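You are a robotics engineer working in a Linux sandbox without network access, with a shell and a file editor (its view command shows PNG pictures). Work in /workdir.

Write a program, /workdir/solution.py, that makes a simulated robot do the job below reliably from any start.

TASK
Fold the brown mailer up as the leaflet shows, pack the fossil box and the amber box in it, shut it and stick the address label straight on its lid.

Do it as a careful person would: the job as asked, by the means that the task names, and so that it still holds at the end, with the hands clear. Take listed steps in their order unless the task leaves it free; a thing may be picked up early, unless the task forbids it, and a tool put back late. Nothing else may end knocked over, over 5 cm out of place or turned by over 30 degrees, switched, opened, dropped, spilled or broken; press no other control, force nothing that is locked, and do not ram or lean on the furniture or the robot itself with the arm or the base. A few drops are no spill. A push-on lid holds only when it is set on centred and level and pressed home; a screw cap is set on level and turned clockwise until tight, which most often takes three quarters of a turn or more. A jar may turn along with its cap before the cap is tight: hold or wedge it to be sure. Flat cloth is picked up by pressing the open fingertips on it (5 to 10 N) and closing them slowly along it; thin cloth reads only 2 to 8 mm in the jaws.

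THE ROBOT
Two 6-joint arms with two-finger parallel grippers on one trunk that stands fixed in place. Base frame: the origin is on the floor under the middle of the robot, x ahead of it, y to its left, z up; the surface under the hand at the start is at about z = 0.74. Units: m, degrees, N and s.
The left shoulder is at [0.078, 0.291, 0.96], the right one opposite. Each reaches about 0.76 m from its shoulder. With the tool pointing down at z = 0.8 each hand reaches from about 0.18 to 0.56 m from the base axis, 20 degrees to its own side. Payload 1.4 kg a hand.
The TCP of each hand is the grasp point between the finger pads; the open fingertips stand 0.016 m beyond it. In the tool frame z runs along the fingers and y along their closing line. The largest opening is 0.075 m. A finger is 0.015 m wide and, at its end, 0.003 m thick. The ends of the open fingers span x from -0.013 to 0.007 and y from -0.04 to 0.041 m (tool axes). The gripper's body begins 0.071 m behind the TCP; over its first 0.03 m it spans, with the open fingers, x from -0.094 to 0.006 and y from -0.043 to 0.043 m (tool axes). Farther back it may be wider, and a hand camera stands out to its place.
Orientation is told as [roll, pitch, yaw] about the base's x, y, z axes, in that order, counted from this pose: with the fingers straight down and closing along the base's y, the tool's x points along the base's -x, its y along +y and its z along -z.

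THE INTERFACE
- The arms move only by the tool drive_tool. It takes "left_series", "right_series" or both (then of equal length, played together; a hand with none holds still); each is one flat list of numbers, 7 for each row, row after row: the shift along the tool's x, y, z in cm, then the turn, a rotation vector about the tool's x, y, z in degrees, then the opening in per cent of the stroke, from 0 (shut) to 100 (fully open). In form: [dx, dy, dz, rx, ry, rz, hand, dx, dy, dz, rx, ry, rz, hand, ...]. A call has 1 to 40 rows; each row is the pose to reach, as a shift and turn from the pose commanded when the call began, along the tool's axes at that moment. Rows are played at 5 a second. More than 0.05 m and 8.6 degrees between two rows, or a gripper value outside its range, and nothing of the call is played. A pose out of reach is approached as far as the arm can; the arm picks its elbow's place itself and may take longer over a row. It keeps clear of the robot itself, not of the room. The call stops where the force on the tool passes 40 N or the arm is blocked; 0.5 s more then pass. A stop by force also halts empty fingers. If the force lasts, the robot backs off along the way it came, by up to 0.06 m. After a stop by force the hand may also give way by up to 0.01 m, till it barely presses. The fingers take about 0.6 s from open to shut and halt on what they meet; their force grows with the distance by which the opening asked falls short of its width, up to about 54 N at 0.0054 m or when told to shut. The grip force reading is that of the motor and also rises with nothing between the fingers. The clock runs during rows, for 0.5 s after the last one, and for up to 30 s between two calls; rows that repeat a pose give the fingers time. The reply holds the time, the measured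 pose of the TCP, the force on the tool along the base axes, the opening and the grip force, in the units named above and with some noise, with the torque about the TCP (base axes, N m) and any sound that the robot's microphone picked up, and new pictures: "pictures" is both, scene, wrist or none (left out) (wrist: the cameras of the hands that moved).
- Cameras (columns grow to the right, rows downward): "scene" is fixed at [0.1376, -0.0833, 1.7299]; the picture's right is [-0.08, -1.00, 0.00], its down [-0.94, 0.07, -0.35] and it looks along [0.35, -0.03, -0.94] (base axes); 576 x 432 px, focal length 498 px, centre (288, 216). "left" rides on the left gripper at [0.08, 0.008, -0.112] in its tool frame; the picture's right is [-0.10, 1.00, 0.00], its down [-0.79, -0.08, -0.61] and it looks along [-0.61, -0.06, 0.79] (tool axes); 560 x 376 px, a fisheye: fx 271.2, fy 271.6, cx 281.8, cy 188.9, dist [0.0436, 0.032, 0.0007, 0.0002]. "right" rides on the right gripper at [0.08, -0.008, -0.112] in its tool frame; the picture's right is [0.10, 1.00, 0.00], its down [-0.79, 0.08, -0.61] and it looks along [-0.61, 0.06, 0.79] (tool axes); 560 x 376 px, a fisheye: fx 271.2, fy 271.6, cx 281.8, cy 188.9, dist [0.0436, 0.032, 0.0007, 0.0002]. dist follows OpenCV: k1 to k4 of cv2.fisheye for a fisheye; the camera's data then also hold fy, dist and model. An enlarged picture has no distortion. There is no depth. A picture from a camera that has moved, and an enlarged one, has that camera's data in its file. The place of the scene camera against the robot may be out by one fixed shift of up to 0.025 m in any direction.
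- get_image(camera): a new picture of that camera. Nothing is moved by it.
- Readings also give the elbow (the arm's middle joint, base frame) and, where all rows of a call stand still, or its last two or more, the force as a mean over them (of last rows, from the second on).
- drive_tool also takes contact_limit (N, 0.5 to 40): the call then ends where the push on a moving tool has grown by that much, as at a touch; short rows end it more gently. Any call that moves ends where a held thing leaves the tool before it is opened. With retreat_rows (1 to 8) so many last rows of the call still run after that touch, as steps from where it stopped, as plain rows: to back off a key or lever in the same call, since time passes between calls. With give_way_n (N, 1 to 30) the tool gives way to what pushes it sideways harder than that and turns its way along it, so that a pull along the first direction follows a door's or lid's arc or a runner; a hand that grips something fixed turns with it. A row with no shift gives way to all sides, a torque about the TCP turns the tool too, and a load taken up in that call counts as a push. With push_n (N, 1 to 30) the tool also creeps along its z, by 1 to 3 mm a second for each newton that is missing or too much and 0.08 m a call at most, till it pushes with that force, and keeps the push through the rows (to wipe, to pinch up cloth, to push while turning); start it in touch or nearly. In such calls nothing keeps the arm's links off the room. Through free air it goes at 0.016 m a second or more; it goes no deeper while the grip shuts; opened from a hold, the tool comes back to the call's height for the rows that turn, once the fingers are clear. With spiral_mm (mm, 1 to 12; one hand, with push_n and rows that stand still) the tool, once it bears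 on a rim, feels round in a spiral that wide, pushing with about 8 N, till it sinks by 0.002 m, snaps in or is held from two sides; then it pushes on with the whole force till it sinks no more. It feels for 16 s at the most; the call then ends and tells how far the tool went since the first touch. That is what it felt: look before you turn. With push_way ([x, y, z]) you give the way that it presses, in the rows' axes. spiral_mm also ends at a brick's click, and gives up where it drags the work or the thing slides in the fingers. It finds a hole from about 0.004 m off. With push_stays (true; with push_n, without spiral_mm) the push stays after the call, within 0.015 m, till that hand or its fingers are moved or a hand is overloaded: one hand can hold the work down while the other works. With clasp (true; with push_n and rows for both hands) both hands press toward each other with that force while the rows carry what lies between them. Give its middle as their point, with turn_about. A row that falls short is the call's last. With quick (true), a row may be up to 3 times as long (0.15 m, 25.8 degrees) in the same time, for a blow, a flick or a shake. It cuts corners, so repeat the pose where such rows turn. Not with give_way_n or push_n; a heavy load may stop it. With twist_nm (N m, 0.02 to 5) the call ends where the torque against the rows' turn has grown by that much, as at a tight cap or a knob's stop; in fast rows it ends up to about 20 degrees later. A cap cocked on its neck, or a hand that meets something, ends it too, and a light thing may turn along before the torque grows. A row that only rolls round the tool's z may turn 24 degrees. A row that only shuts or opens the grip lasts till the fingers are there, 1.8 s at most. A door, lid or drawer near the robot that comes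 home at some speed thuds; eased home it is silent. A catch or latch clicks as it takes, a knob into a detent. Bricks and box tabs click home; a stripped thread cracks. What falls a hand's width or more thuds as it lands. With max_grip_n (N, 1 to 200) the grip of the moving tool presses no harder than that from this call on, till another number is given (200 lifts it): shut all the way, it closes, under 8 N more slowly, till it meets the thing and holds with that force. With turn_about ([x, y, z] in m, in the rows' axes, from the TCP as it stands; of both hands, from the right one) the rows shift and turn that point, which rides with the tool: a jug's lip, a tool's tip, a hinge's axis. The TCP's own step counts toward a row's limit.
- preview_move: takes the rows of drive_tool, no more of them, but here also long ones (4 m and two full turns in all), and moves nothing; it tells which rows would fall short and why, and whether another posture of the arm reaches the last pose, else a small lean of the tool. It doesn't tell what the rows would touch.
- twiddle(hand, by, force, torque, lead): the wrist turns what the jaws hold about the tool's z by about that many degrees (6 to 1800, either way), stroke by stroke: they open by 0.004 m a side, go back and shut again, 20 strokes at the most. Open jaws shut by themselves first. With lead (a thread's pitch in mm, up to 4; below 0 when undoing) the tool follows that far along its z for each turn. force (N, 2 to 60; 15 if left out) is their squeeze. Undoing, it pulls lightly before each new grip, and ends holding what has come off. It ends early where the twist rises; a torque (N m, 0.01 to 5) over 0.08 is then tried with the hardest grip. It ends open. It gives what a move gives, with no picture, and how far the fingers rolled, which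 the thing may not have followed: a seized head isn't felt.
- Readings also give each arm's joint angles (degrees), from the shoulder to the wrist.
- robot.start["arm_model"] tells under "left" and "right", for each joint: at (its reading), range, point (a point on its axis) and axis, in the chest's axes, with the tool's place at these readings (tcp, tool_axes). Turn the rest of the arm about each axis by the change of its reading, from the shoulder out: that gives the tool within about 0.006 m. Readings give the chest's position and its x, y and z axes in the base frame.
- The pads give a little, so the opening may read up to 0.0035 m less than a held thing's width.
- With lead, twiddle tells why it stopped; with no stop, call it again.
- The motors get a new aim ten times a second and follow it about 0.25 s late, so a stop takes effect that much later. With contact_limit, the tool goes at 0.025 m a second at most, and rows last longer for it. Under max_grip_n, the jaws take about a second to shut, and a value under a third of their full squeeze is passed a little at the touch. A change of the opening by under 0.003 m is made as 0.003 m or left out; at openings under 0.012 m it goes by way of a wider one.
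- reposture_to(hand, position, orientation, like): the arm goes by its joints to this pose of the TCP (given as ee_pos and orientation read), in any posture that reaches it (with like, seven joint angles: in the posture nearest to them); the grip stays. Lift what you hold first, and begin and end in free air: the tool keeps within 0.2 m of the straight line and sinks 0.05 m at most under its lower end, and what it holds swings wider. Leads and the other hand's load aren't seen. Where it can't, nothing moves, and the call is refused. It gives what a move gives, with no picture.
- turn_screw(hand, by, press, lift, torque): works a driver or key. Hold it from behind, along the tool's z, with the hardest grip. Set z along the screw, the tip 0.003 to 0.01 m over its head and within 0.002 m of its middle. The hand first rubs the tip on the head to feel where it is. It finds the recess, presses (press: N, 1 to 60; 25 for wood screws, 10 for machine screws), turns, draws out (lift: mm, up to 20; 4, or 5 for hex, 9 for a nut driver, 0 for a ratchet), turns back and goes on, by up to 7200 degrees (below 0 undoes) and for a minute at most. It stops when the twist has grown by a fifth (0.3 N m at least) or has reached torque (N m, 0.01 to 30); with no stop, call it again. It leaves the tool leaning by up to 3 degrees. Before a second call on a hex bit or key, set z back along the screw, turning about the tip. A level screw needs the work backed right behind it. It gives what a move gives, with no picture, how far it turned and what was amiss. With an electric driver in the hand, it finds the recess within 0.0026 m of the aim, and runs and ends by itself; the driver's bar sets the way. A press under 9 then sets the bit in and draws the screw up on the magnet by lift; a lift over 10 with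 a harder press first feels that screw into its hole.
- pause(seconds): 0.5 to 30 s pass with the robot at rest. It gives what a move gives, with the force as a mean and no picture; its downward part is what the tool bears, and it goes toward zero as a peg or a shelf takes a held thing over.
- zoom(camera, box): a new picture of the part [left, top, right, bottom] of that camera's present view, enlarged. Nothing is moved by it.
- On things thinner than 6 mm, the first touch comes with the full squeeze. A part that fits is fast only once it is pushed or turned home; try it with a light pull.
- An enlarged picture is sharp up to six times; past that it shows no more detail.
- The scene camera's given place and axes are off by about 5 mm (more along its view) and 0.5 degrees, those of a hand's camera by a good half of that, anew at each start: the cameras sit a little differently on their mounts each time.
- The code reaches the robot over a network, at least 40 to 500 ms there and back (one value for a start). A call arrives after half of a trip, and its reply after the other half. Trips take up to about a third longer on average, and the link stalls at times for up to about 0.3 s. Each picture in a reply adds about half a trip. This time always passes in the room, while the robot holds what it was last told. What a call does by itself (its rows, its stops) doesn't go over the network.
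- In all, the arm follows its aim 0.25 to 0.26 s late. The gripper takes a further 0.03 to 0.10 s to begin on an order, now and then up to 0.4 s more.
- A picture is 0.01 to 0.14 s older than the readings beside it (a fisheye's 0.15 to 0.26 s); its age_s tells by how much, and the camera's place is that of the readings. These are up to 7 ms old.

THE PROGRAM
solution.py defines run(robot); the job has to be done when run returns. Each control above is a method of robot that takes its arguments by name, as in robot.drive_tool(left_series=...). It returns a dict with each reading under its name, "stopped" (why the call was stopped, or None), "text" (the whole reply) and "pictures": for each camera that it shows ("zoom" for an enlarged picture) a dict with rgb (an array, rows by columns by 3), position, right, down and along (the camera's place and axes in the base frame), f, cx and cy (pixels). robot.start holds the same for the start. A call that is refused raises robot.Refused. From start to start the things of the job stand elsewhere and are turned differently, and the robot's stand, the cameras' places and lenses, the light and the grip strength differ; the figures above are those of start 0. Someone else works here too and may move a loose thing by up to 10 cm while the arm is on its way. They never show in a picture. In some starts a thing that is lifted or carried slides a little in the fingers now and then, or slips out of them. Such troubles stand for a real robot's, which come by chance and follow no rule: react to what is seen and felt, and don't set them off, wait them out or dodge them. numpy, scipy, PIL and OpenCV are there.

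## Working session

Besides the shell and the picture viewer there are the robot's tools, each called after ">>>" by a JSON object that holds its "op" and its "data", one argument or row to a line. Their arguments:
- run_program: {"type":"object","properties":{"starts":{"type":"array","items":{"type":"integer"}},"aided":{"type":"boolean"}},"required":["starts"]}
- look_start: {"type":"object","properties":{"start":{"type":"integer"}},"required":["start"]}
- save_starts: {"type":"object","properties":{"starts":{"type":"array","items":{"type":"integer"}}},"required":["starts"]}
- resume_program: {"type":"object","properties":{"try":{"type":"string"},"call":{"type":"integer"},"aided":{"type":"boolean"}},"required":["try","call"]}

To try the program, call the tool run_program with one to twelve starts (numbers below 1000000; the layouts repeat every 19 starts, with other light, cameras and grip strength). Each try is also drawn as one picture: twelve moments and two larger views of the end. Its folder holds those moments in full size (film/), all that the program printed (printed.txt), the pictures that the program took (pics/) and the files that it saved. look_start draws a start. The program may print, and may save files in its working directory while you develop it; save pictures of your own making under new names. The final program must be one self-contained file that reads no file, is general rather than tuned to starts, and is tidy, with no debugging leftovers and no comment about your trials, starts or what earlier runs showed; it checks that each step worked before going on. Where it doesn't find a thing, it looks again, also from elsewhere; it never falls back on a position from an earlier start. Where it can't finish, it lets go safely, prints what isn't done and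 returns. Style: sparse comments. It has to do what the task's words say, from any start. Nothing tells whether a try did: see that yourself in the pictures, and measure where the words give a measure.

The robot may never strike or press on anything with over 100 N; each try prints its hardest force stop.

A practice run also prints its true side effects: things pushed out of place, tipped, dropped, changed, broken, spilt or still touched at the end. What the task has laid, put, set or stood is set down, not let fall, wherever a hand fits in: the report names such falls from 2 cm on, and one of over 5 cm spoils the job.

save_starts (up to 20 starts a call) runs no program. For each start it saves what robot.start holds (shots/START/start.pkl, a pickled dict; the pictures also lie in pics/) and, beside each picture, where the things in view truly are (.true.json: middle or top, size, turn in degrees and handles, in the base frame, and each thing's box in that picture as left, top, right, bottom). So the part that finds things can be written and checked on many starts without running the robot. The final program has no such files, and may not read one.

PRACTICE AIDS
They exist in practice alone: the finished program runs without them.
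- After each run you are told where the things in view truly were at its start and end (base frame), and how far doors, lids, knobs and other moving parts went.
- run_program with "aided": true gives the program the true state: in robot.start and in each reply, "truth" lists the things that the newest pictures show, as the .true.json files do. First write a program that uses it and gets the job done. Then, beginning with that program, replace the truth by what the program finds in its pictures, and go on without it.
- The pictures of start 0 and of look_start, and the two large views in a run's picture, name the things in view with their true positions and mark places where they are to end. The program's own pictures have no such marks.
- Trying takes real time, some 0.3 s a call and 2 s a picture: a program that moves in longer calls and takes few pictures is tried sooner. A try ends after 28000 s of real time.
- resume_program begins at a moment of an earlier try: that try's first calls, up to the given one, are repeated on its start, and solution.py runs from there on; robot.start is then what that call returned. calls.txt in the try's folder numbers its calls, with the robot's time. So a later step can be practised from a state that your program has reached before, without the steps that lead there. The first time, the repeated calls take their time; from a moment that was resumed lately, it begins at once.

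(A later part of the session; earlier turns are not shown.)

View /workdir/tmp/m0.png

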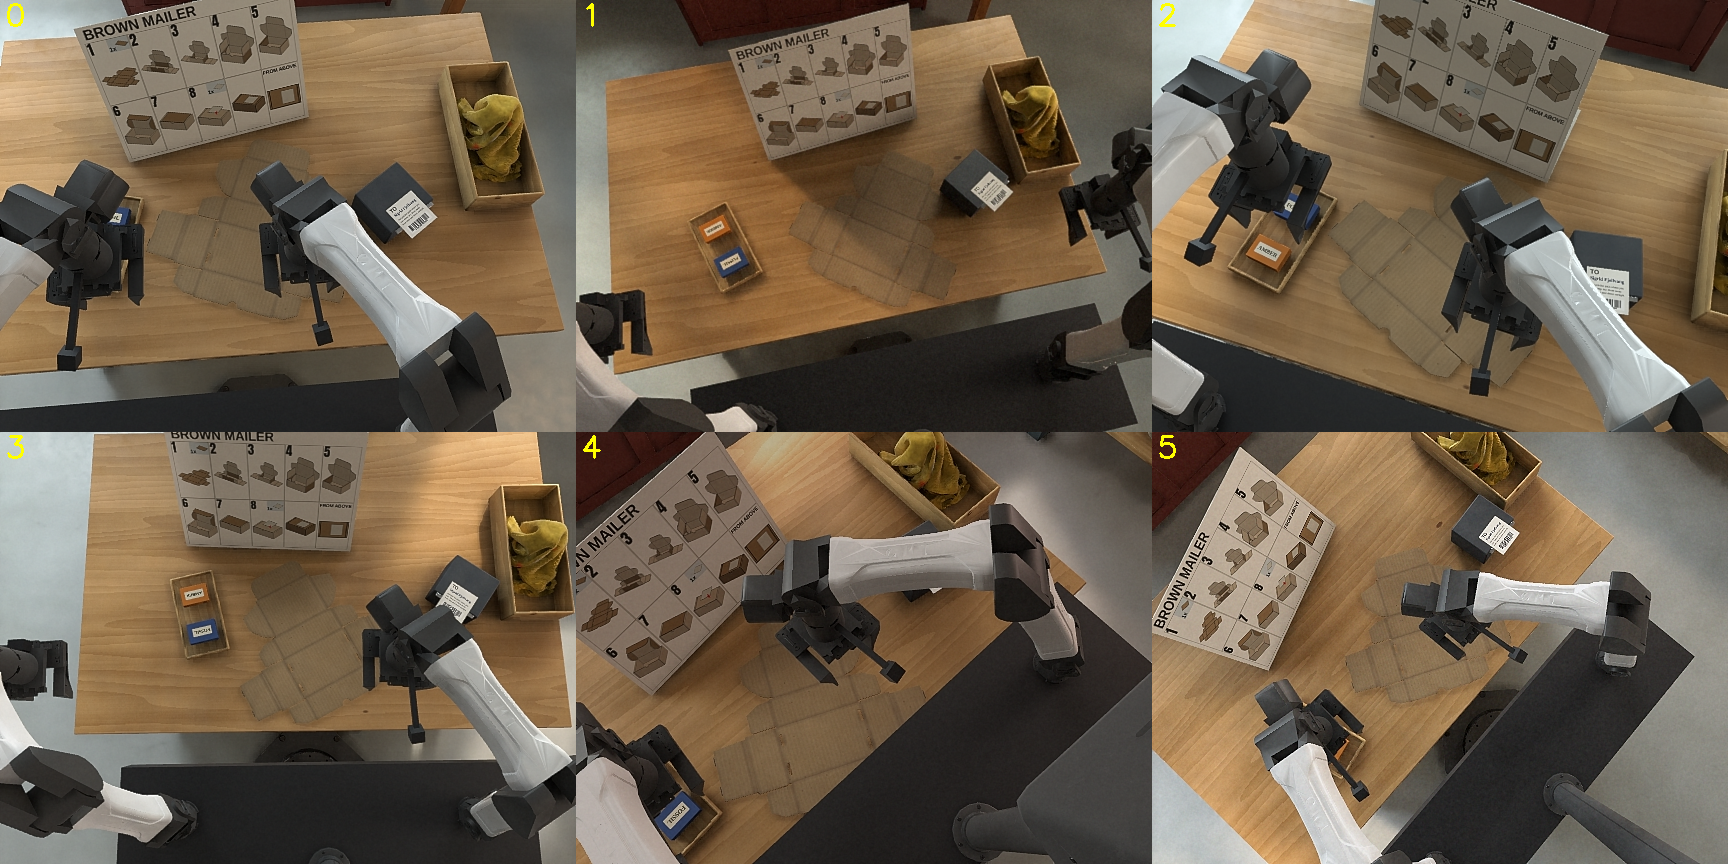

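View /workdir/tmp/m1.png

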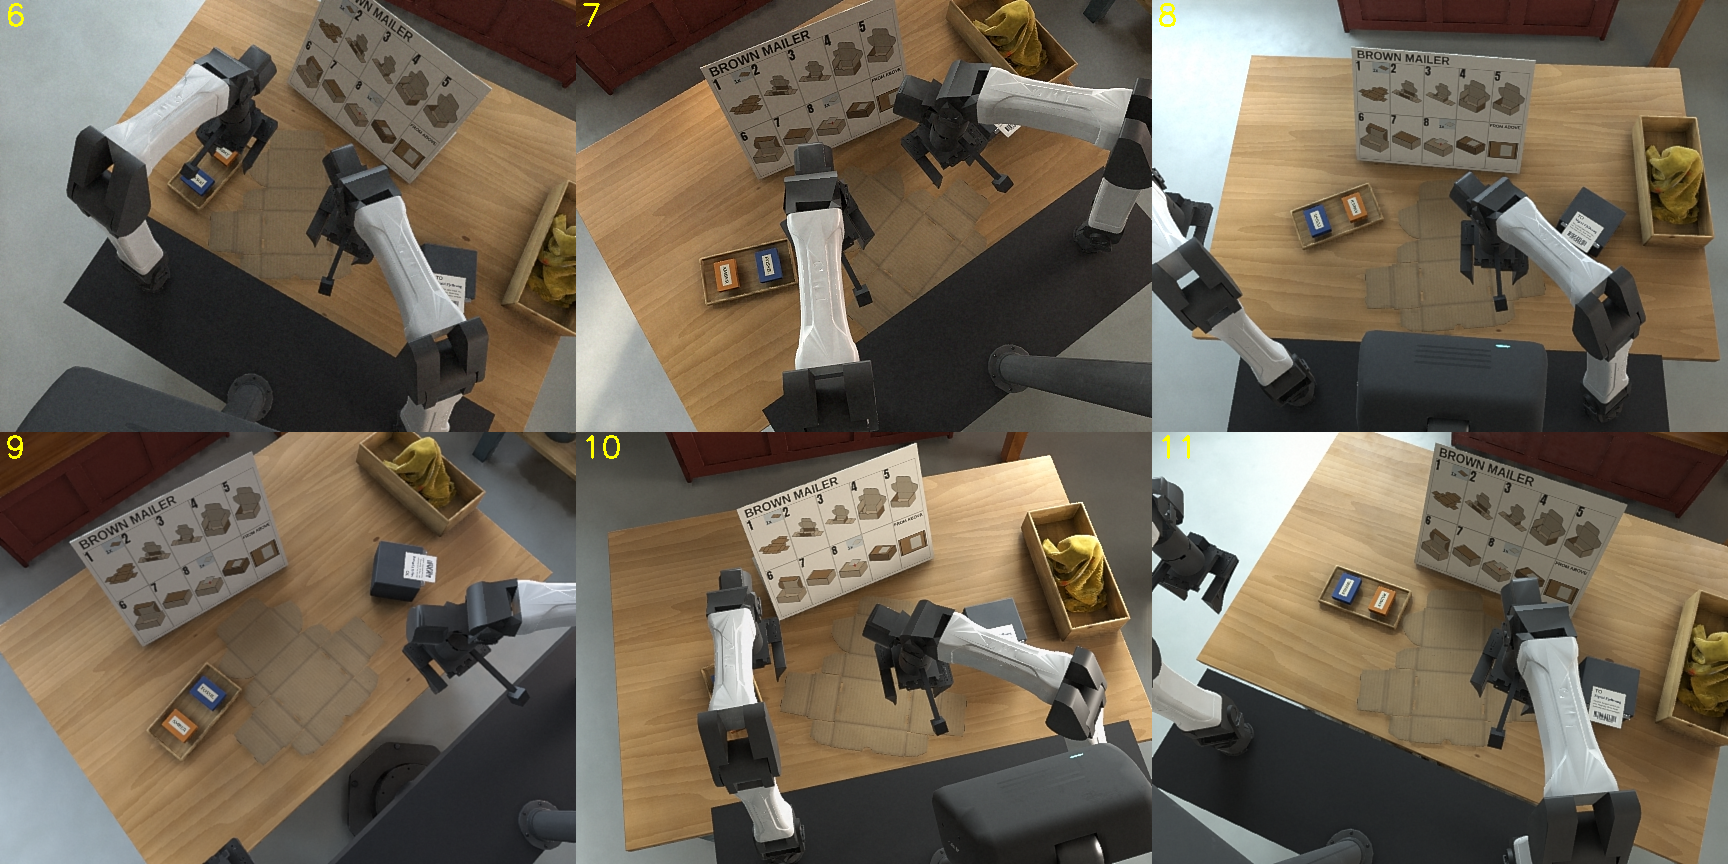

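View /workdir/tmp/m2.png

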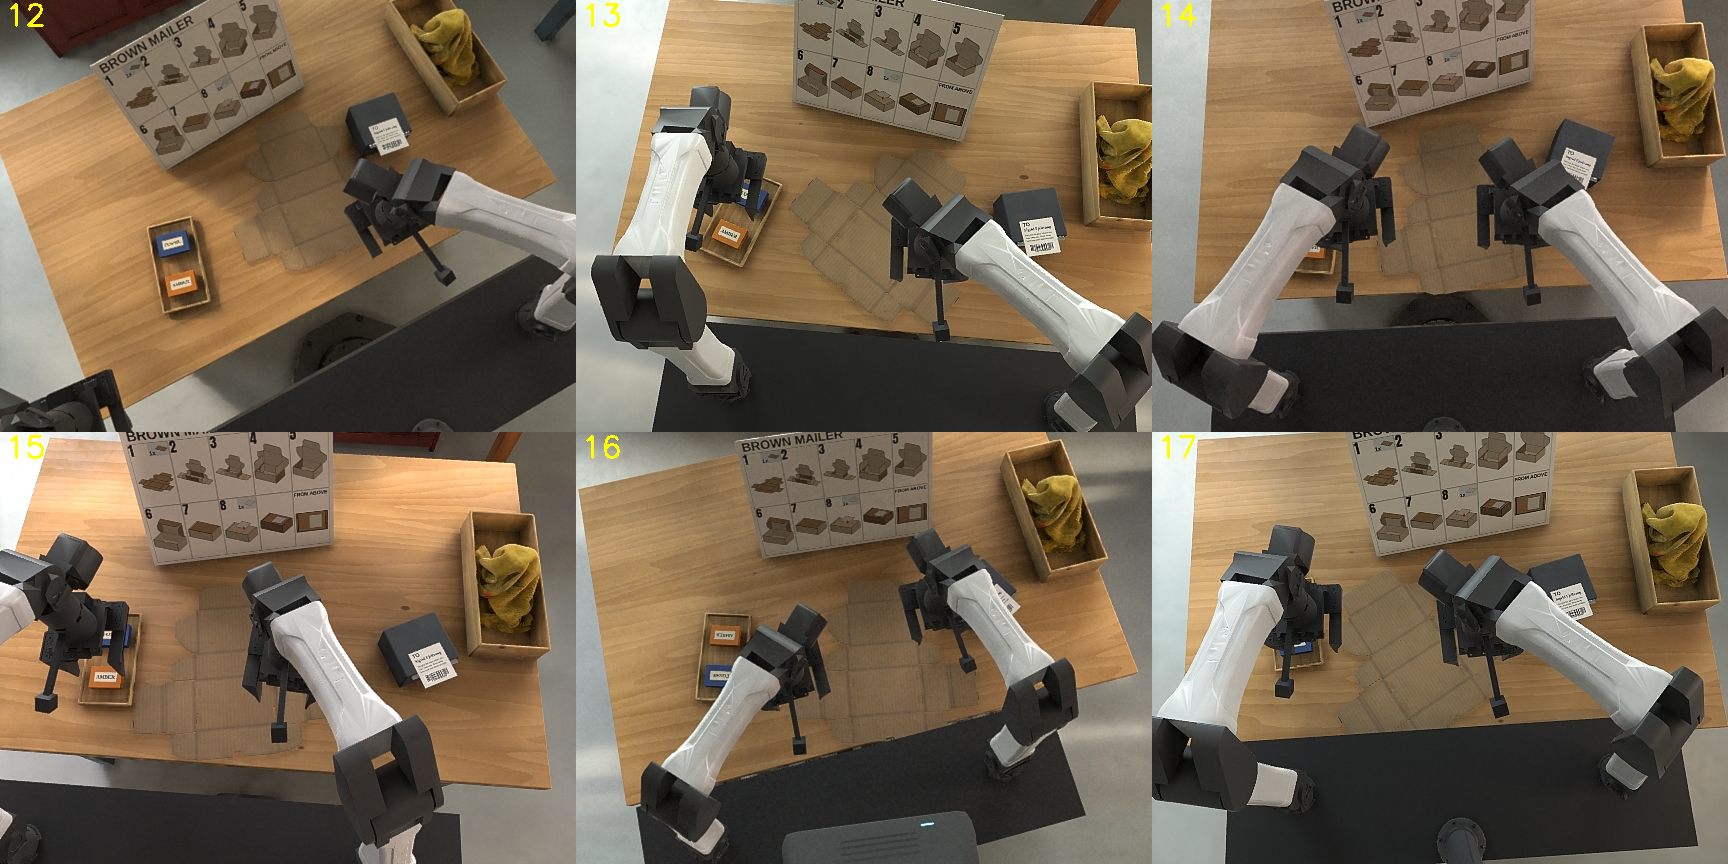

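```bash
cd /workdir; cat > tmp/tab.py <<'E'
import json,pickle,numpy as np
np.set_printoptions(precision=4,suppress=True,linewidth=200)
allp={}
for i in range(19):
    T={}
    for c in ['scene','left','right']:
        for x in json.load(open(f'shots/{i}/pics/000_{c}.true.json'))['things']: T[x['name']]=x
    m=T['brown mailer']
    s=pickle.load(open(f'shots/{i}/start.pkl','rb'))
    print(i,'M',m['centre'],m['size'],m['yaw'],'|F',*[(T[n]['centre'],T[n]['size'],T[n]['yaw']) if n in T else None for n in ['fossil box','amber box','address label']])
    print('     ',s['left_ee_pos'],s['right_ee_pos'],s['pictures']['scene']['position'],s['pictures']['scene']['f'], s['chest position'])
    a=np.radians(m['yaw']+90)
    R=np.array([[np.cos(a),-np.sin(a),0],[np.sin(a),np.cos(a),0],[0,0,1]])
    for n,x in T.items():
        if 'pivot' in x:
            allp.setdefault(n,[]).append(np.r_[R.T@(np.array(x['centre'])-m['centre']),R.T@(np.array(x['pivot'])-m['centre']),R.T@np.array(x['axis']),x['shut_open'],(R.T@(np.array(x['handles'][0])-m['centre']) if 'handles' in x else np.zeros(3))])
for n,v in sorted(allp.items()):
    v=np.array(v);print(n,len(v));print('   ',v.mean(0));print('   ',v.std(0))
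E
python3 tmp/tab.py
cat > solution.py <<'E'
import numpy as np
def run(robot):
    print(robot.start.keys())
    r=robot.zoom(camera='scene',box=[150,0,350,165])
    r=robot.zoom(camera='scene',box=[155,60,250,160])
    r=robot.zoom(camera='scene',box=[225,50,335,145])
    r=robot.zoom(camera='scene',box=[230,0,335,80])
    r=robot.zoom(camera='scene',box=[150,20,250,95])
    r=robot.zoom(camera='scene',box=[200,140,400,320])
    r=robot.zoom(camera='scene',box=[355,140,450,225])
    r=robot.zoom(camera='scene',box=[100,190,200,300])
    print(r['text'])
    print({k:(v.shape if hasattr(v,'shape') else v) for k,v in r['pictures']['zoom'].items()})
E
```

```text
0 M [0.432, -0.033, 0.741] [0.171, 0.108, 0.003] -110.0 |F ([0.532, 0.252, 0.753], [0.07, 0.05, 0.017], -103.0) ([0.438, 0.273, 0.753], [0.066, 0.046, 0.017], -103.0) ([0.471, -0.367, 0.815], [0.07, 0.075, 0.0], -55.0)
      [0.2953, 0.1561, 1.0169] [0.3061, -0.1316, 0.9569] [ 0.1376 -0.0833  1.7299] 497.8 [0.0, -0.0002, 0.96]
1 M [0.402, 0.004, 0.741] [0.171, 0.108, 0.003] -125.0 |F ([0.434, 0.348, 0.753], [0.07, 0.05, 0.017], 109.0) ([0.525, 0.379, 0.753], [0.066, 0.046, 0.017], 109.0) ([0.468, -0.306, 0.815], [0.07, 0.075, 0.0], -56.0)
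      [0.2349, 0.4942, 1.0076] [0.2847, -0.426, 0.9532] [0.1515 0.0869 1.7967] 442.6 [-0.0, 0.0, 0.96]
2 M [0.372, 0.057, 0.741] [0.171, 0.108, 0.003] -115.0 |F ([0.441, 0.336, 0.753], [0.07, 0.05, 0.017], -99.0) ([0.346, 0.351, 0.753], [0.066, 0.046, 0.017], -99.0) ([0.432, -0.24, 0.815], [0.07, 0.075, 0.0], -81.0)
      [0.3043, 0.2512, 1.0272] [0.2657, -0.0581, 0.9571] [ 0.0711 -0.0557  1.7272] 574.7 [0.0001, 0.0, 0.96]
3 M [0.395, -0.011, 0.741] [0.171, 0.108, 0.003] -62.0 |F ([0.474, 0.287, 0.753], [0.07, 0.05, 0.017], 103.0) ([0.568, 0.308, 0.753], [0.066, 0.046, 0.017], 103.0) ([0.524, -0.32, 0.815], [0.07, 0.075, 0.0], -125.0)
      [0.3067, 0.5481, 0.958] [0.3132, -0.1116, 0.9918] [0.2539 0.0866 1.7971] 435.6 [-0.0, -0.0001, 0.9599]
4 M [0.25, 0.08, 0.741] [0.171, 0.108, 0.003] -114.0 |F ([0.328, 0.365, 0.753], [0.07, 0.05, 0.017], 96.0) ([0.423, 0.376, 0.753], [0.066, 0.046, 0.017], 96.0) ([0.345, -0.302, 0.815], [0.07, 0.075, 0.0], -98.0)
      [0.2836, 0.3174, 0.9571] [0.2727, -0.0021, 0.9578] [0.0644 0.1506 1.7436] 530.2 [-0.0001, 0.0, 0.9601]
5 M [0.4, -0.051, 0.741] [0.171, 0.108, 0.003] -121.0 |F ([0.503, 0.306, 0.753], [0.07, 0.05, 0.017], -79.0) ([0.409, 0.287, 0.753], [0.066, 0.046, 0.017], -79.0) ([0.451, -0.375, 0.815], [0.07, 0.075, 0.0], -85.0)
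      [0.3738, 0.2185, 0.9567] [0.3178, -0.1069, 0.9568] [0.2779 0.029  1.809 ] 429.7 [0.0, -0.0, 0.96]
6 M [0.313, 0.094, 0.741] [0.171, 0.108, 0.003] -62.0 |F ([0.307, 0.371, 0.753], [0.07, 0.05, 0.017], 81.0) ([0.402, 0.355, 0.753], [0.066, 0.046, 0.017], 81.0) ([0.344, -0.268, 0.815], [0.07, 0.075, 0.0], -69.0)
      [0.3327, 0.2644, 0.956] [0.2721, -0.0039, 0.9574] [ 0.0958 -0.011   1.7789] 443.9 [0.0001, -0.0, 0.9601]
7 M [0.242, -0.012, 0.741] [0.171, 0.108, 0.003] -76.0 |F ([0.417, 0.287, 0.753], [0.07, 0.05, 0.017], 159.0) ([0.451, 0.376, 0.753], [0.066, 0.046, 0.017], 159.0) ([0.383, -0.359, 0.815], [0.07, 0.075, 0.0], -83.0)
      [0.2951, 0.155, 0.9927] [0.3133, -0.1122, 0.957] [0.1492 0.2051 1.7783] 459.9 [-0.0002, 0.0, 0.9601]
8 M [0.336, -0.003, 0.741] [0.171, 0.108, 0.003] -83.0 |F ([0.473, 0.338, 0.753], [0.07, 0.05, 0.017], 25.0) ([0.513, 0.251, 0.753], [0.066, 0.046, 0.017], 25.0) ([0.447, -0.294, 0.815], [0.07, 0.075, 0.0], -124.0)
      [0.2995, 0.555, 0.9576] [0.2666, -0.0656, 0.9838] [-0.081   0.0085  2.0652] 593.5 [0.0001, 0.0001, 0.96]
9 M [0.462, 0.128, 0.741] [0.171, 0.108, 0.003] -85.0 |F ([0.604, 0.326, 0.753], [0.07, 0.05, 0.017], -169.0) ([0.586, 0.42, 0.753], [0.066, 0.046, 0.017], -169.0) ([0.502, -0.253, 0.815], [0.07, 0.075, 0.0], -50.0)
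      [0.212, 0.5163, 0.9811] [0.2702, -0.0378, 0.9565] [0.2966 0.3538 1.7737] 453.8 [0.0001, -0.0001, 0.9602]
10 M [0.338, 0.067, 0.741] [0.171, 0.108, 0.003] -110.0 |F ([0.455, 0.383, 0.753], [0.07, 0.05, 0.017], -79.0) ([0.361, 0.365, 0.753], [0.066, 0.046, 0.017], -79.0) ([0.397, -0.241, 0.815], [0.07, 0.075, 0.0], -89.0)
      [0.3693, 0.2949, 0.9565] [0.2711, -0.001, 0.9789] [-0.044   0.1681  2.0519] 593.5 [-0.0001, 0.0, 0.9601]
11 M [0.329, -0.05, 0.741] [0.171, 0.108, 0.003] -71.0 |F ([0.481, 0.287, 0.753], [0.07, 0.05, 0.017], 1.0) ([0.483, 0.191, 0.753], [0.066, 0.046, 0.017], 1.0) ([0.415, -0.375, 0.815], [0.07, 0.075, 0.0], -83.0)
      [0.2674, 0.4603, 0.9543] [0.2938, -0.1567, 0.9906] [ 0.0826 -0.1209  1.7432] 446.6 [0.0001, -0.0, 0.9599]
12 M [0.475, -0.048, 0.741] [0.171, 0.108, 0.003] -95.0 |F ([0.562, 0.297, 0.753], [0.07, 0.05, 0.017], -102.0) ([0.468, 0.318, 0.753], [0.066, 0.046, 0.017], -102.0) ([0.549, -0.262, 0.815], [0.07, 0.075, 0.0], -97.0)
      [0.2526, 0.4766, 1.0127] [0.3173, -0.106, 0.9558] [0.2637 0.1571 1.779 ] 450.7 [0.0002, -0.0002, 0.9601]
13 M [0.353, 0.064, 0.741] [0.171, 0.108, 0.003] -125.0 |F ([0.448, 0.352, 0.753], [0.07, 0.05, 0.017], -109.0) ([0.357, 0.382, 0.753], [0.066, 0.046, 0.017], -109.0) ([0.393, -0.28, 0.815], [0.07, 0.075, 0.0], -77.0)
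      [0.3529, 0.3269, 0.9558] [0.2682, -0.0386, 0.9565] [0.1397 0.058  1.7819] 482.3 [-0.0, 0.0001, 0.9599]
14 M [0.35, -0.08, 0.741] [0.171, 0.108, 0.003] -81.0 |F ([0.437, 0.269, 0.753], [0.07, 0.05, 0.017], -97.0) ([0.341, 0.281, 0.753], [0.066, 0.046, 0.017], -97.0) ([0.481, -0.313, 0.815], [0.07, 0.075, 0.0], -114.0)
      [0.3108, 0.1206, 0.9901] [0.3046, -0.1352, 0.9568] [ 0.2169 -0.0049  1.7222] 439.8 [-0.0001, 0.0001, 0.96]
15 M [0.359, -0.015, 0.741] [0.171, 0.108, 0.003] -81.0 |F ([0.484, 0.263, 0.753], [0.07, 0.05, 0.017], -87.0) ([0.388, 0.258, 0.753], [0.066, 0.046, 0.017], -87.0) ([0.444, -0.408, 0.815], [0.07, 0.075, 0.0], -64.0)
      [0.3436, 0.1949, 0.9565] [0.3145, -0.1142, 0.957] [ 0.1048 -0.1368  1.7373] 493.0 [-0.0001, -0.0001, 0.96]
16 M [0.285, -0.122, 0.741] [0.171, 0.108, 0.003] -100.0 |F ([0.41, 0.236, 0.753], [0.07, 0.05, 0.017], 73.0) ([0.502, 0.208, 0.753], [0.066, 0.046, 0.017], 73.0) ([0.399, -0.413, 0.815], [0.07, 0.075, 0.0], -62.0)
      [0.2631, 0.0732, 1.0119] [0.322, -0.2277, 0.9844] [0.0647 0.0033 2.0665] 593.5 [0.0002, 0.0, 0.9602]
17 M [0.281, 0.047, 0.741] [0.171, 0.108, 0.003] -60.0 |F ([0.377, 0.338, 0.753], [0.07, 0.05, 0.017], 96.0) ([0.473, 0.348, 0.753], [0.066, 0.046, 0.017], 96.0) ([0.411, -0.274, 0.815], [0.07, 0.075, 0.0], -76.0)
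      [0.3143, 0.2409, 0.9563] [0.2683, -0.0512, 0.9943] [0.1309 0.0185 1.7368] 452.5 [-0.0, -0.0001, 0.9599]
18 M [0.463, -0.018, 0.741] [0.171, 0.108, 0.003] -79.0 |F ([0.625, 0.304, 0.753], [0.07, 0.05, 0.017], -72.0) ([0.534, 0.275, 0.753], [0.066, 0.046, 0.017], -72.0) ([0.51, -0.305, 0.815], [0.07, 0.075, 0.0], -104.0)
      [0.2512, 0.4786, 0.9556] [0.2588, -0.0842, 1.0167] [0.24   0.0516 1.7814] 459.6 [-0.0001, 0.0, 0.96]
brown mailer back wall 14
    [ 0.0836  0.0001  0.      0.054   0.0001  0.      0.0019 -0.9997  0.     90.      0.      0.      0.      0.    ]
    [0.0003 0.0005 0.     0.0003 0.0005 0.     0.0053 0.0027 0.     0.     0.     0.     0.     0.    ]
brown mailer front wall 15
    [-0.0831  0.0001  0.     -0.054  -0.0002  0.     -0.0017  1.0003  0.     90.      0.      0.      0.      0.    ]
    [0.0003 0.0005 0.     0.0004 0.0005 0.     0.0048 0.0025 0.     0.     0.     0.     0.     0.    ]
brown mailer left back ear 6
    [ 0.0819  0.1063  0.      0.0841  0.0828  0.      1.0001  0.0019  0.     90.      0.      0.0781  0.1245  0.    ]
    [0.0004 0.0006 0.     0.0003 0.0005 0.     0.0026 0.0033 0.     0.     0.     0.0007 0.0007 0.    ]
brown mailer left front ear 14
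    [-0.0821  0.106   0.     -0.0842  0.0824  0.      0.9996  0.0015  0.     90.      0.     -0.0782  0.1242  0.    ]
    [0.0005 0.0007 0.     0.0005 0.0006 0.     0.0027 0.0051 0.     0.     0.     0.0007 0.0005 0.    ]
brown mailer left inner wall 12
    [-0.0005  0.1805  0.     -0.0003  0.1515  0.      1.0002  0.0013  0.     90.      0.     -0.0005  0.202   0.    ]
    [0.0007 0.0003 0.     0.0006 0.0005 0.     0.0028 0.004  0.     0.     0.     0.0008 0.0004 0.    ]
brown mailer left lid wing 3
    [ 0.1654  0.0973  0.      0.1631  0.0755  0.      1.0009  0.0026  0.     90.      0.      0.1759  0.1176  0.    ]
    [0.0004 0.0004 0.     0.0004 0.0002 0.     0.0024 0.0041 0.     0.     0.     0.0003 0.0003 0.    ]
brown mailer left outer wall 14
    [-0.0002  0.1156  0.     -0.0001  0.0858  0.      1.0001  0.0017  0.     90.      0.      0.      0.      0.    ]
    [0.0005 0.0004 0.     0.0005 0.0004 0.     0.003  0.005  0.     0.     0.     0.     0.     0.    ]
brown mailer left wall top 16
    [-0.0003  0.1484  0.     -0.0002  0.1448  0.      0.9996  0.0029  0.     90.      0.      0.      0.      0.    ]
    [0.0006 0.0004 0.     0.0007 0.0004 0.     0.0027 0.0039 0.     0.     0.     0.     0.     0.    ]
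brown mailer lid 2
    [ 0.1655 -0.0002  0.      0.1129 -0.0001  0.     -0.0032 -1.0008  0.     90.      0.      0.      0.      0.    ]
    [0.0001 0.0005 0.     0.0004 0.001  0.     0.0012 0.0027 0.     0.     0.     0.     0.     0.    ]
brown mailer right back ear 17
    [ 0.0821 -0.1062  0.      0.0842 -0.0823  0.     -1.0002 -0.0016  0.     90.      0.      0.0783 -0.1245  0.    ]
    [0.0006 0.0005 0.     0.0006 0.0005 0.     0.0028 0.0051 0.     0.     0.     0.0007 0.0005 0.    ]
brown mailer right front ear 18
    [-0.082  -0.1061  0.     -0.0843 -0.0823  0.     -1.0003 -0.0018  0.     90.      0.     -0.0782 -0.1245  0.    ]
    [0.0005 0.0005 0.     0.0006 0.0005 0.     0.0029 0.0048 0.     0.     0.     0.0007 0.0005 0.    ]
brown mailer right inner wall 18
    [ 0.0001 -0.1807  0.      0.0002 -0.1515  0.     -1.     -0.0016  0.     90.      0.      0.     -0.2019  0.    ]
    [0.0008 0.0004 0.     0.0007 0.0005 0.     0.0028 0.005  0.     0.     0.     0.001  0.0004 0.    ]
brown mailer right lid wing 7
    [ 0.1662 -0.0958  0.      0.1639 -0.0745  0.     -0.9999 -0.0014  0.     90.      0.      0.177  -0.1164  0.    ]
    [0.0008 0.0011 0.     0.0005 0.001  0.     0.0034 0.0064 0.     0.     0.     0.0007 0.0012 0.    ]
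brown mailer right outer wall 19
    [ 0.0001 -0.1155  0.      0.0001 -0.0856  0.     -1.0002 -0.0014  0.     90.      0.      0.      0.      0.    ]
    [0.0006 0.0004 0.     0.0004 0.0004 0.     0.0028 0.0049 0.     0.     0.     0.     0.     0.    ]
brown mailer right wall top 19
    [ 0.0001 -0.1483  0.      0.0002 -0.1447  0.     -1.0002 -0.0014  0.     90.      0.      0.      0.      0.    ]
    [0.0008 0.0005 0.     0.0007 0.0004 0.     0.0028 0.0049 0.     0.     0.     0.     0.     0.    ]
```

>>> {"op": "run_program", "data": {
  "starts": [1],
  "aided": true
}}

```text
start 1: the program ran to its end; ended at 1 s after 8 calls; force stops 0; side effects: none; picture: runs/002_start1/film.png
truly, at the start (base frame, m): brown mailer middle [0.402, 0.004, 0.741], turned -125.0 degrees; fossil box middle [0.434, 0.348, 0.753], turned 109.0 degrees; brown mailer inside top [0.405, 0.002, 0.743], turned -125.0 degrees; amber box middle [0.525, 0.379, 0.753], turned 109.0 degrees; address label middle [0.468, -0.306, 0.815], turned -56.0 degrees; label feeder middle [0.506, -0.281, 0.777], turned -56.0 degrees; brown mailer right inner wall middle [0.298, -0.143, 0.741], turned to 0.0 degrees (shut 90.0, open 0.0); brown mailer right wall top middle [0.317, -0.117, 0.741], turned to 0.0 degrees (shut 90.0, open 0.0); swap tray middle [0.48, 0.363, 0.746], turned 109.0 degrees; brown mailer right back ear middle [0.408, -0.13, 0.741], turned to 0.0 degrees (shut 90.0, open 0.0); brown mailer right lid wing middle [0.482, -0.17, 0.741], turned to 0.0 degrees (shut 90.0, open 0.0); brown mailer right outer wall middle [0.336, -0.09, 0.741], turned to -0.0 degrees (shut 90.0, open 0.0); yellow t-shirt middle [0.656, -0.475, 0.785], its own corners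 (two of the hem, then the upper outer ends) [[0.654, -0.538, 0.747], [0.651, -0.486, 0.746], [0.752, -0.419, 0.746], [0.573, -0.524, 0.746]], the middle of its top edge [0.68, -0.422, 0.761], 16% lying open; washing trug middle [0.66, -0.477, 0.775], turned -90.0 degrees; brown mailer right front ear middle [0.274, -0.035, 0.741], turned to -0.0 degrees (shut 90.0, open 0.0)
truly, at the end (base frame, m): brown mailer middle [0.402, 0.004, 0.741], turned -125.0 degrees; fossil box middle [0.434, 0.348, 0.753], turned 109.0 degrees; brown mailer inside top [0.405, 0.002, 0.743], turned -125.0 degrees; amber box middle [0.525, 0.379, 0.753], turned 109.0 degrees; address label middle [0.468, -0.306, 0.815], turned -56.0 degrees; label feeder middle [0.506, -0.281, 0.777], turned -56.0 degrees; brown mailer right inner wall middle [0.298, -0.143, 0.741], turned to 0.0 degrees (shut 90.0, open 0.0); brown mailer right wall top middle [0.317, -0.117, 0.741], turned to 0.0 degrees (shut 90.0, open 0.0); swap tray middle [0.48, 0.363, 0.746], turned 109.0 degrees; brown mailer right back ear middle [0.408, -0.13, 0.741], turned to 0.0 degrees (shut 90.0, open 0.0); brown mailer right lid wing middle [0.482, -0.17, 0.741], turned to 0.0 degrees (shut 90.0, open 0.0); brown mailer right outer wall middle [0.336, -0.09, 0.741], turned to -0.0 degrees (shut 90.0, open 0.0); yellow t-shirt middle [0.656, -0.475, 0.785], its own corners (two of the hem, then the upper outer ends) [[0.654, -0.538, 0.747], [0.651, -0.486, 0.746], [0.752, -0.419, 0.746], [0.573, -0.524, 0.746]], the middle of its top edge [0.68, -0.422, 0.761], 16% lying open; washing trug middle [0.66, -0.477, 0.775], turned -90.0 degrees; brown mailer right front ear middle [0.274, -0.035, 0.741], turned to -0.0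 degrees (shut 90.0, open 0.0)
truly, parts that move: brown mailer right inner wall turns from 90 (shut) to 0 (open) degrees: 0 at the start, 0 to 0 on the way, 0 at the end; brown mailer right wall top turns from 90 (shut) to 0 (open) degrees: 0 at the start, 0 to 0 on the way, 0 at the end; brown mailer right back ear turns from 90 (shut) to 0 (open) degrees: 0 at the start, 0 to 0 on the way, 0 at the end; brown mailer right lid wing turns from 90 (shut) to 0 (open) degrees: 0 at the start, 0 to 0 on the way, 0 at the end; brown mailer right outer wall turns from 90 (shut) to 0 (open) degrees: -0 at the start, -0 to -0 on the way, -0 at the end; brown mailer right front ear turns from 90 (shut) to 0 (open) degrees: -0 at the start, -0 to -0 on the way, -0 at the end
dict_keys(['stopped', 'text', 'clock', 'left_ee_pos', 'left_orientation', 'left_force', 'left_moment', 'left_gripper_width', 'left_gripper_force', 'left_joint angles', 'left_elbow', 'right_ee_pos', 'right_orientation', 'right_force', 'right_moment', 'right_gripper_width', 'right_gripper_force', 'right_joint angles', 'right_elbow', 'chest position', 'chest axes', 'truth', 'pictures', 'arm_model'])
3.93 times; it has an f, cx and cy of its own
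{'position': (3,), 'right': (3,), 'down': (3,), 'along': (3,), 'f': 1738.1, 'cx': 830.0, 'cy': 102.1, 'age_s': 0.033, 'rgb': (432, 576, 3)}
```

```bash
cd /workdir; ls -R runs/002_start1 | head -60; cat runs/002_start1/calls.txt; python3 -c "
import cv2,glob,numpy as np
fs=sorted(glob.glob('runs/002_start1/pics/*zoom*.png'))
ims=[cv2.imread(f) for f in fs]
print([i.shape for i in ims])
cv2.imwrite('tmp/z1.png',np.vstack([np.hstack([ims[4],ims[3]]),np.hstack([ims[1],ims[2]])]))
cv2.imwrite('tmp/z2.png',np.vstack([np.hstack([ims[0],ims[5]]),np.hstack([ims[6],ims[7]])]))
"
```

```text
runs/002_start1:
calls.txt
film
film.png
pics
printed.txt
solution.py

runs/002_start1/film:
00_0s.png
01_0s.png
02_0s.png
03_0s.png
04_0s.png
05_0s.png
06_1s.png
07_1s.png
08_1s.png
09_1s.png
10_1s.png
11_1s.png

runs/002_start1/pics:
000_left.json
000_left.png
000_right.json
000_right.png
000_scene.json
000_scene.png
001_zoom.json
001_zoom.png
002_zoom.json
002_zoom.png
003_zoom.json
003_zoom.png
004_zoom.json
004_zoom.png
005_zoom.json
005_zoom.png
006_zoom.json
006_zoom.png
007_zoom.json
007_zoom.png
008_zoom.json
008_zoom.png
1 0.1 s zoom
2 0.2 s zoom
3 0.3 s zoom
4 0.4 s zoom
5 0.5 s zoom
6 0.6 s zoom
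7 0.7 s zoom
8 0.8 s zoom
[(432, 576, 3), (432, 576, 3), (432, 576, 3), (432, 576, 3), (432, 576, 3), (432, 576, 3), (432, 576, 3), (432, 576, 3)]
```

View /workdir/tmp/z1.png

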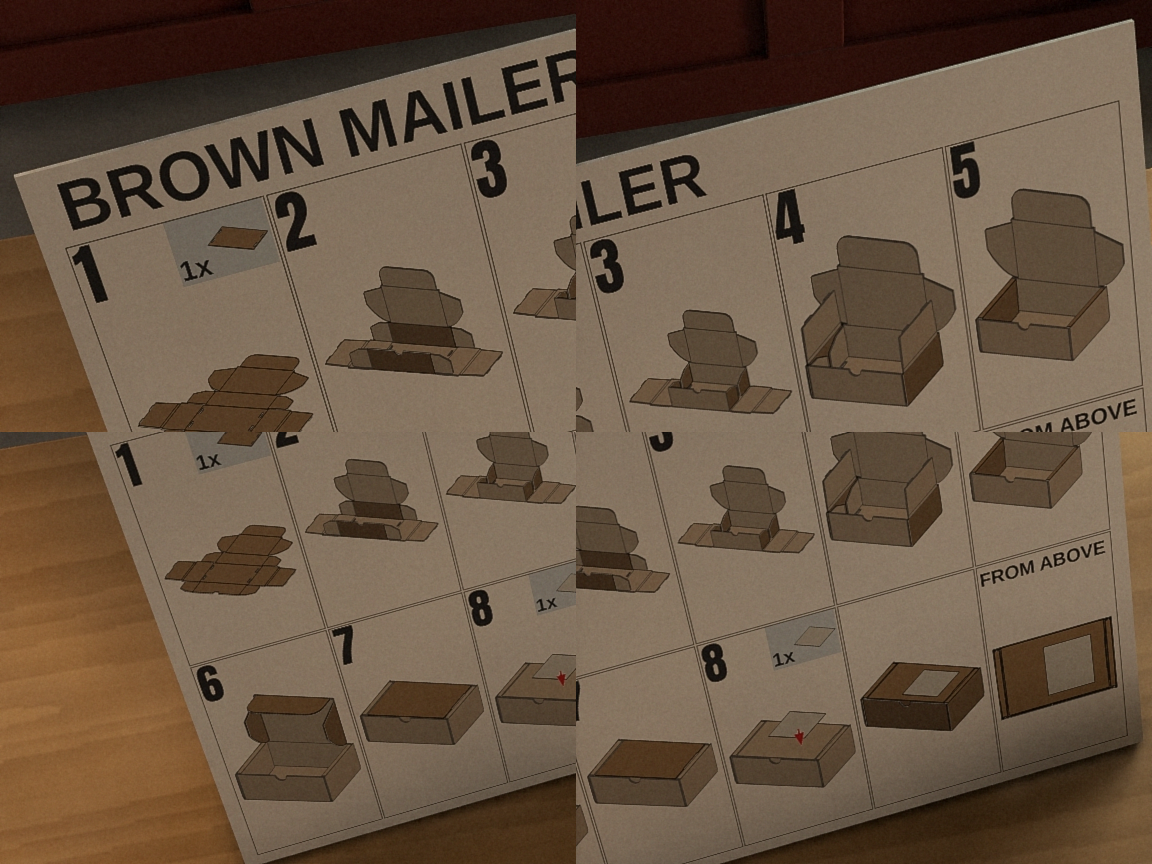

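View /workdir/tmp/z2.png

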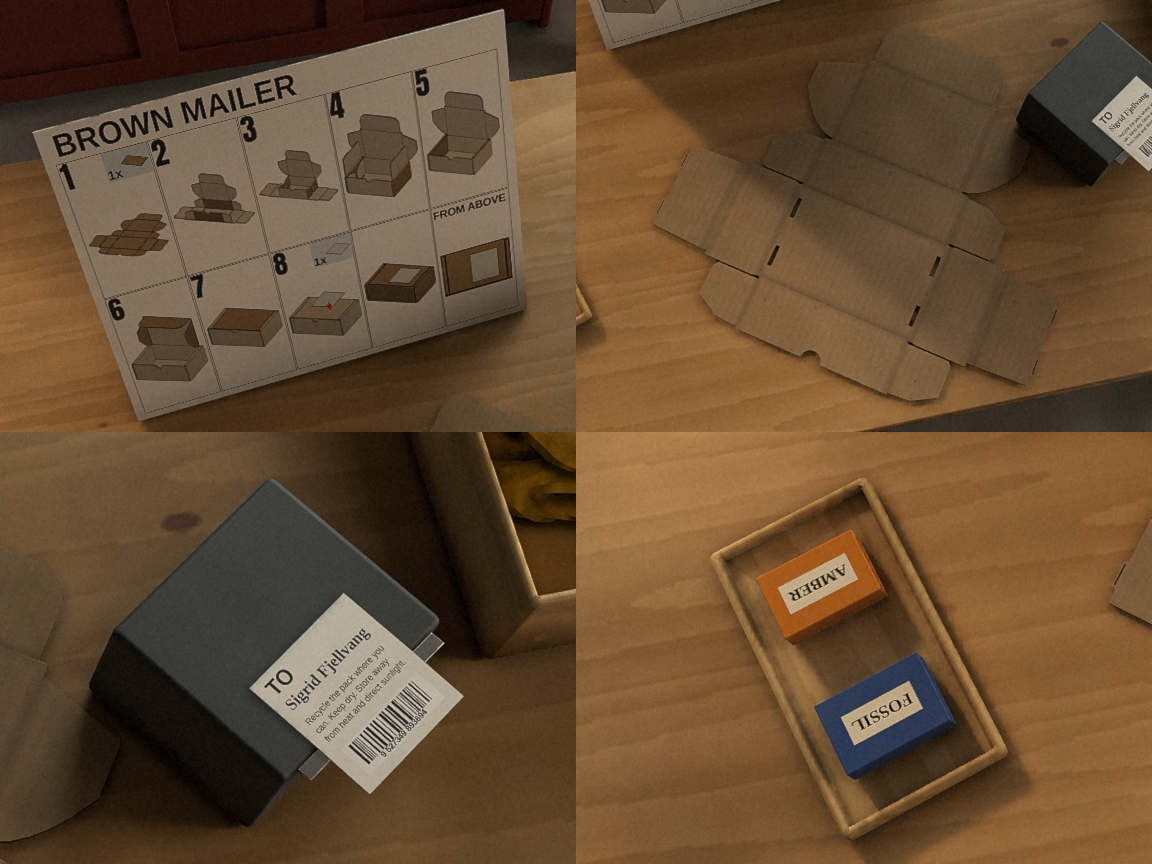

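View /workdir/runs/002_start1/film.png

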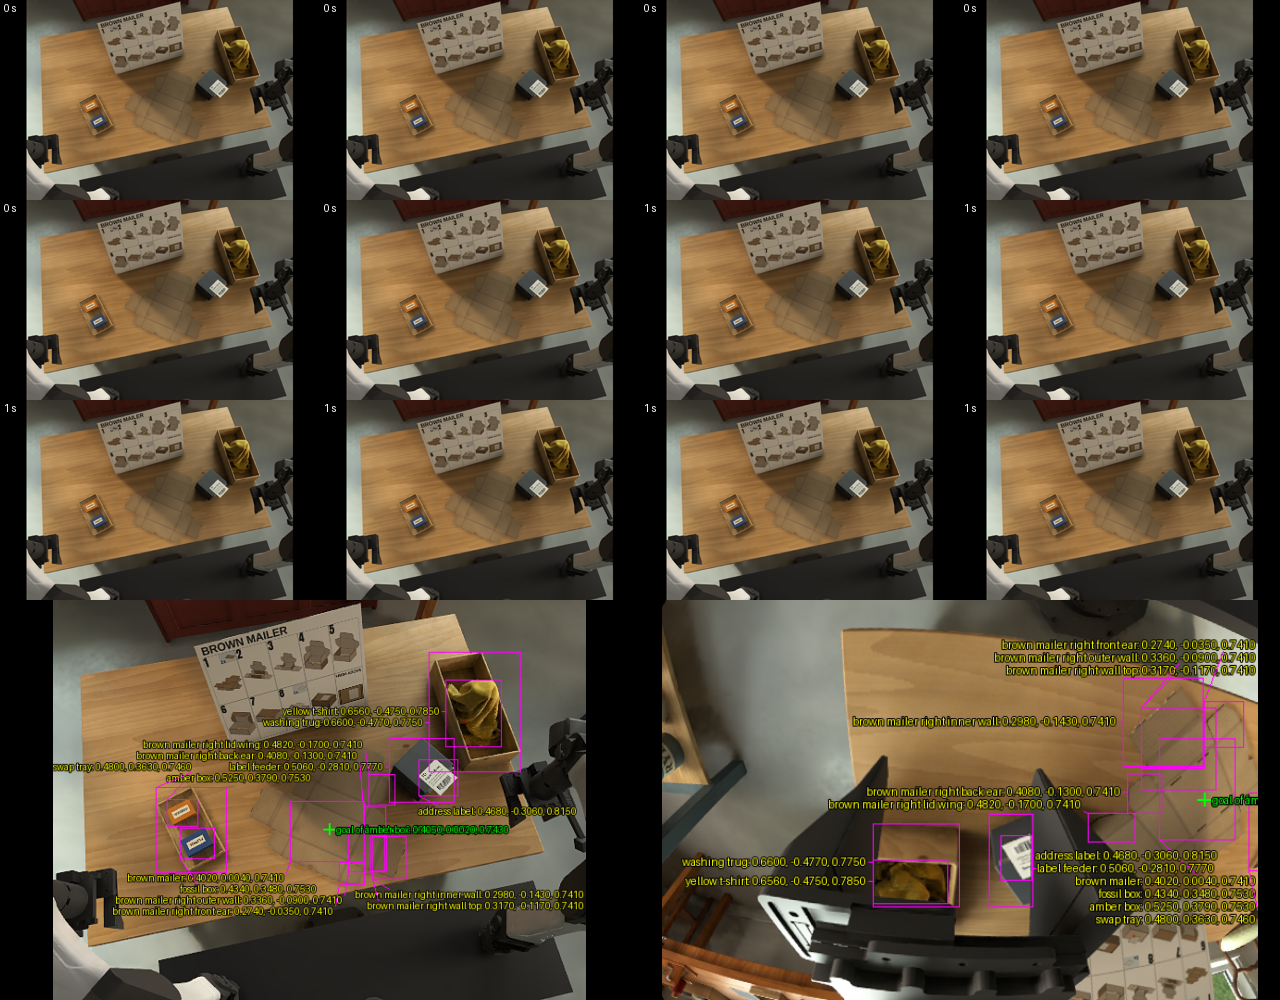

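```bash
cd /workdir
cat > lib0.py <<'E'
import numpy as np, time
from scipy.spatial.transform import Rotation as Rot
np.set_printoptions(precision=4,suppress=True,linewidth=200)
R0=np.diag([-1.,1,-1])
def rpy2R(o): return Rot.from_euler('xyz',o,degrees=True).as_matrix()@R0
def R2rpy(R): return Rot.from_matrix(R@R0).as_euler('xyz',degrees=True)
def rv(R): return Rot.from_matrix(R).as_rotvec()
def Rv(v): return Rot.from_rotvec(v).as_matrix()
class B:
    def __init__(s,robot):
        s.r=robot; s.last=robot.start
        s.cmd={h:(np.array(s.last[h+'_ee_pos']),rpy2R(s.last[h+'_orientation'])) for h in('left','right')}
        s.g={h:100. for h in s.cmd}
    def pose(s,h): return np.array(s.last[h+'_ee_pos']),rpy2R(s.last[h+'_orientation'])
    def go(s,step=0.03,hold=0,v=1,left=None,right=None,**kw):
        T={h:t for h,t in(('left',left),('right',right)) if t is not None}
        n=1
        for h,(p,R,g) in T.items():
            n=max(n,int(np.ceil(np.linalg.norm(np.array(p)-s.cmd[h][0])/step)),int(np.ceil(np.degrees(np.linalg.norm(rv(s.cmd[h][1].T@R)))/7)))
        a={}
        for h,(p,R,g) in T.items():
            p0,Rc=s.cmd[h]; d=Rc.T@(np.array(p)-p0)*100; w=np.degrees(rv(Rc.T@R)); rows=[]
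            for i in list(range(1,n+1))+[n]*hold: rows+=[*(d*i/n),*(w*i/n),g]
            a[h+'_series']=[float(x) for x in rows]; s.cmd[h]=(np.array(p),R)
        s.last=s.r.drive_tool(**a,**kw)
        if v:
            for h in T:
                p,R=s.pose(h)
                print(h,'t',s.last['clock'],'cmd',s.cmd[h][0],'err mm',(p-s.cmd[h][0])*1000,'rot',np.degrees(rv(R@s.cmd[h][1].T)).round(1),'F',s.last[h+'_force'],'q',s.last[h+'_joint angles'],s.last['stopped'])
        return s.last
E
cat lib0.py > solution.py; cat >> solution.py <<'E'
def run(robot):
    b=B(robot)
    t=time.time()
    r=b.go(left=([.33,.25,.95],rpy2R([0,0,0]),100),right=([.33,-.15,.95],rpy2R([0,0,0]),100),pictures='both')
    print(r['text']); print({k:v for k,v in r.items() if k not in('text','pictures','truth')}); print(time.time()-t)
    for i in range(3):
        b.go(left=([.33,.25,.90],rpy2R([0,0,0]),100))
        b.go(left=([.33,.25,.95],rpy2R([0,0,0]),100))
    for i in range(2):
        b.go(left=([.38,.25,.95],rpy2R([0,0,0]),100))
        b.go(left=([.33,.25,.95],rpy2R([0,0,0]),100))
        b.go(left=([.33,.20,.95],rpy2R([0,0,0]),100))
        b.go(left=([.33,.25,.95],rpy2R([0,0,0]),100))
    for i in range(6):
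        b.go(left=([.33,.25,.95+.002*(i+1)],rpy2R([0,0,0]),100))
    print(time.time()-t)
    b.go(left=([.33,.20,.90],rpy2R([-80,0,0]),100),pictures='both')
    b.go(right=([.36,-.12,.90],rpy2R([0,0,70]),100),pictures='both')
    b.go(left=([.33,.20,.90],rpy2R([-80,0,0]),0),pictures='both',hold=3)
    print(robot.preview_move(left_series=[0,0,50,0,0,0,100])['text'])
    print(time.time()-t)
E
```

```text
(no output)
```

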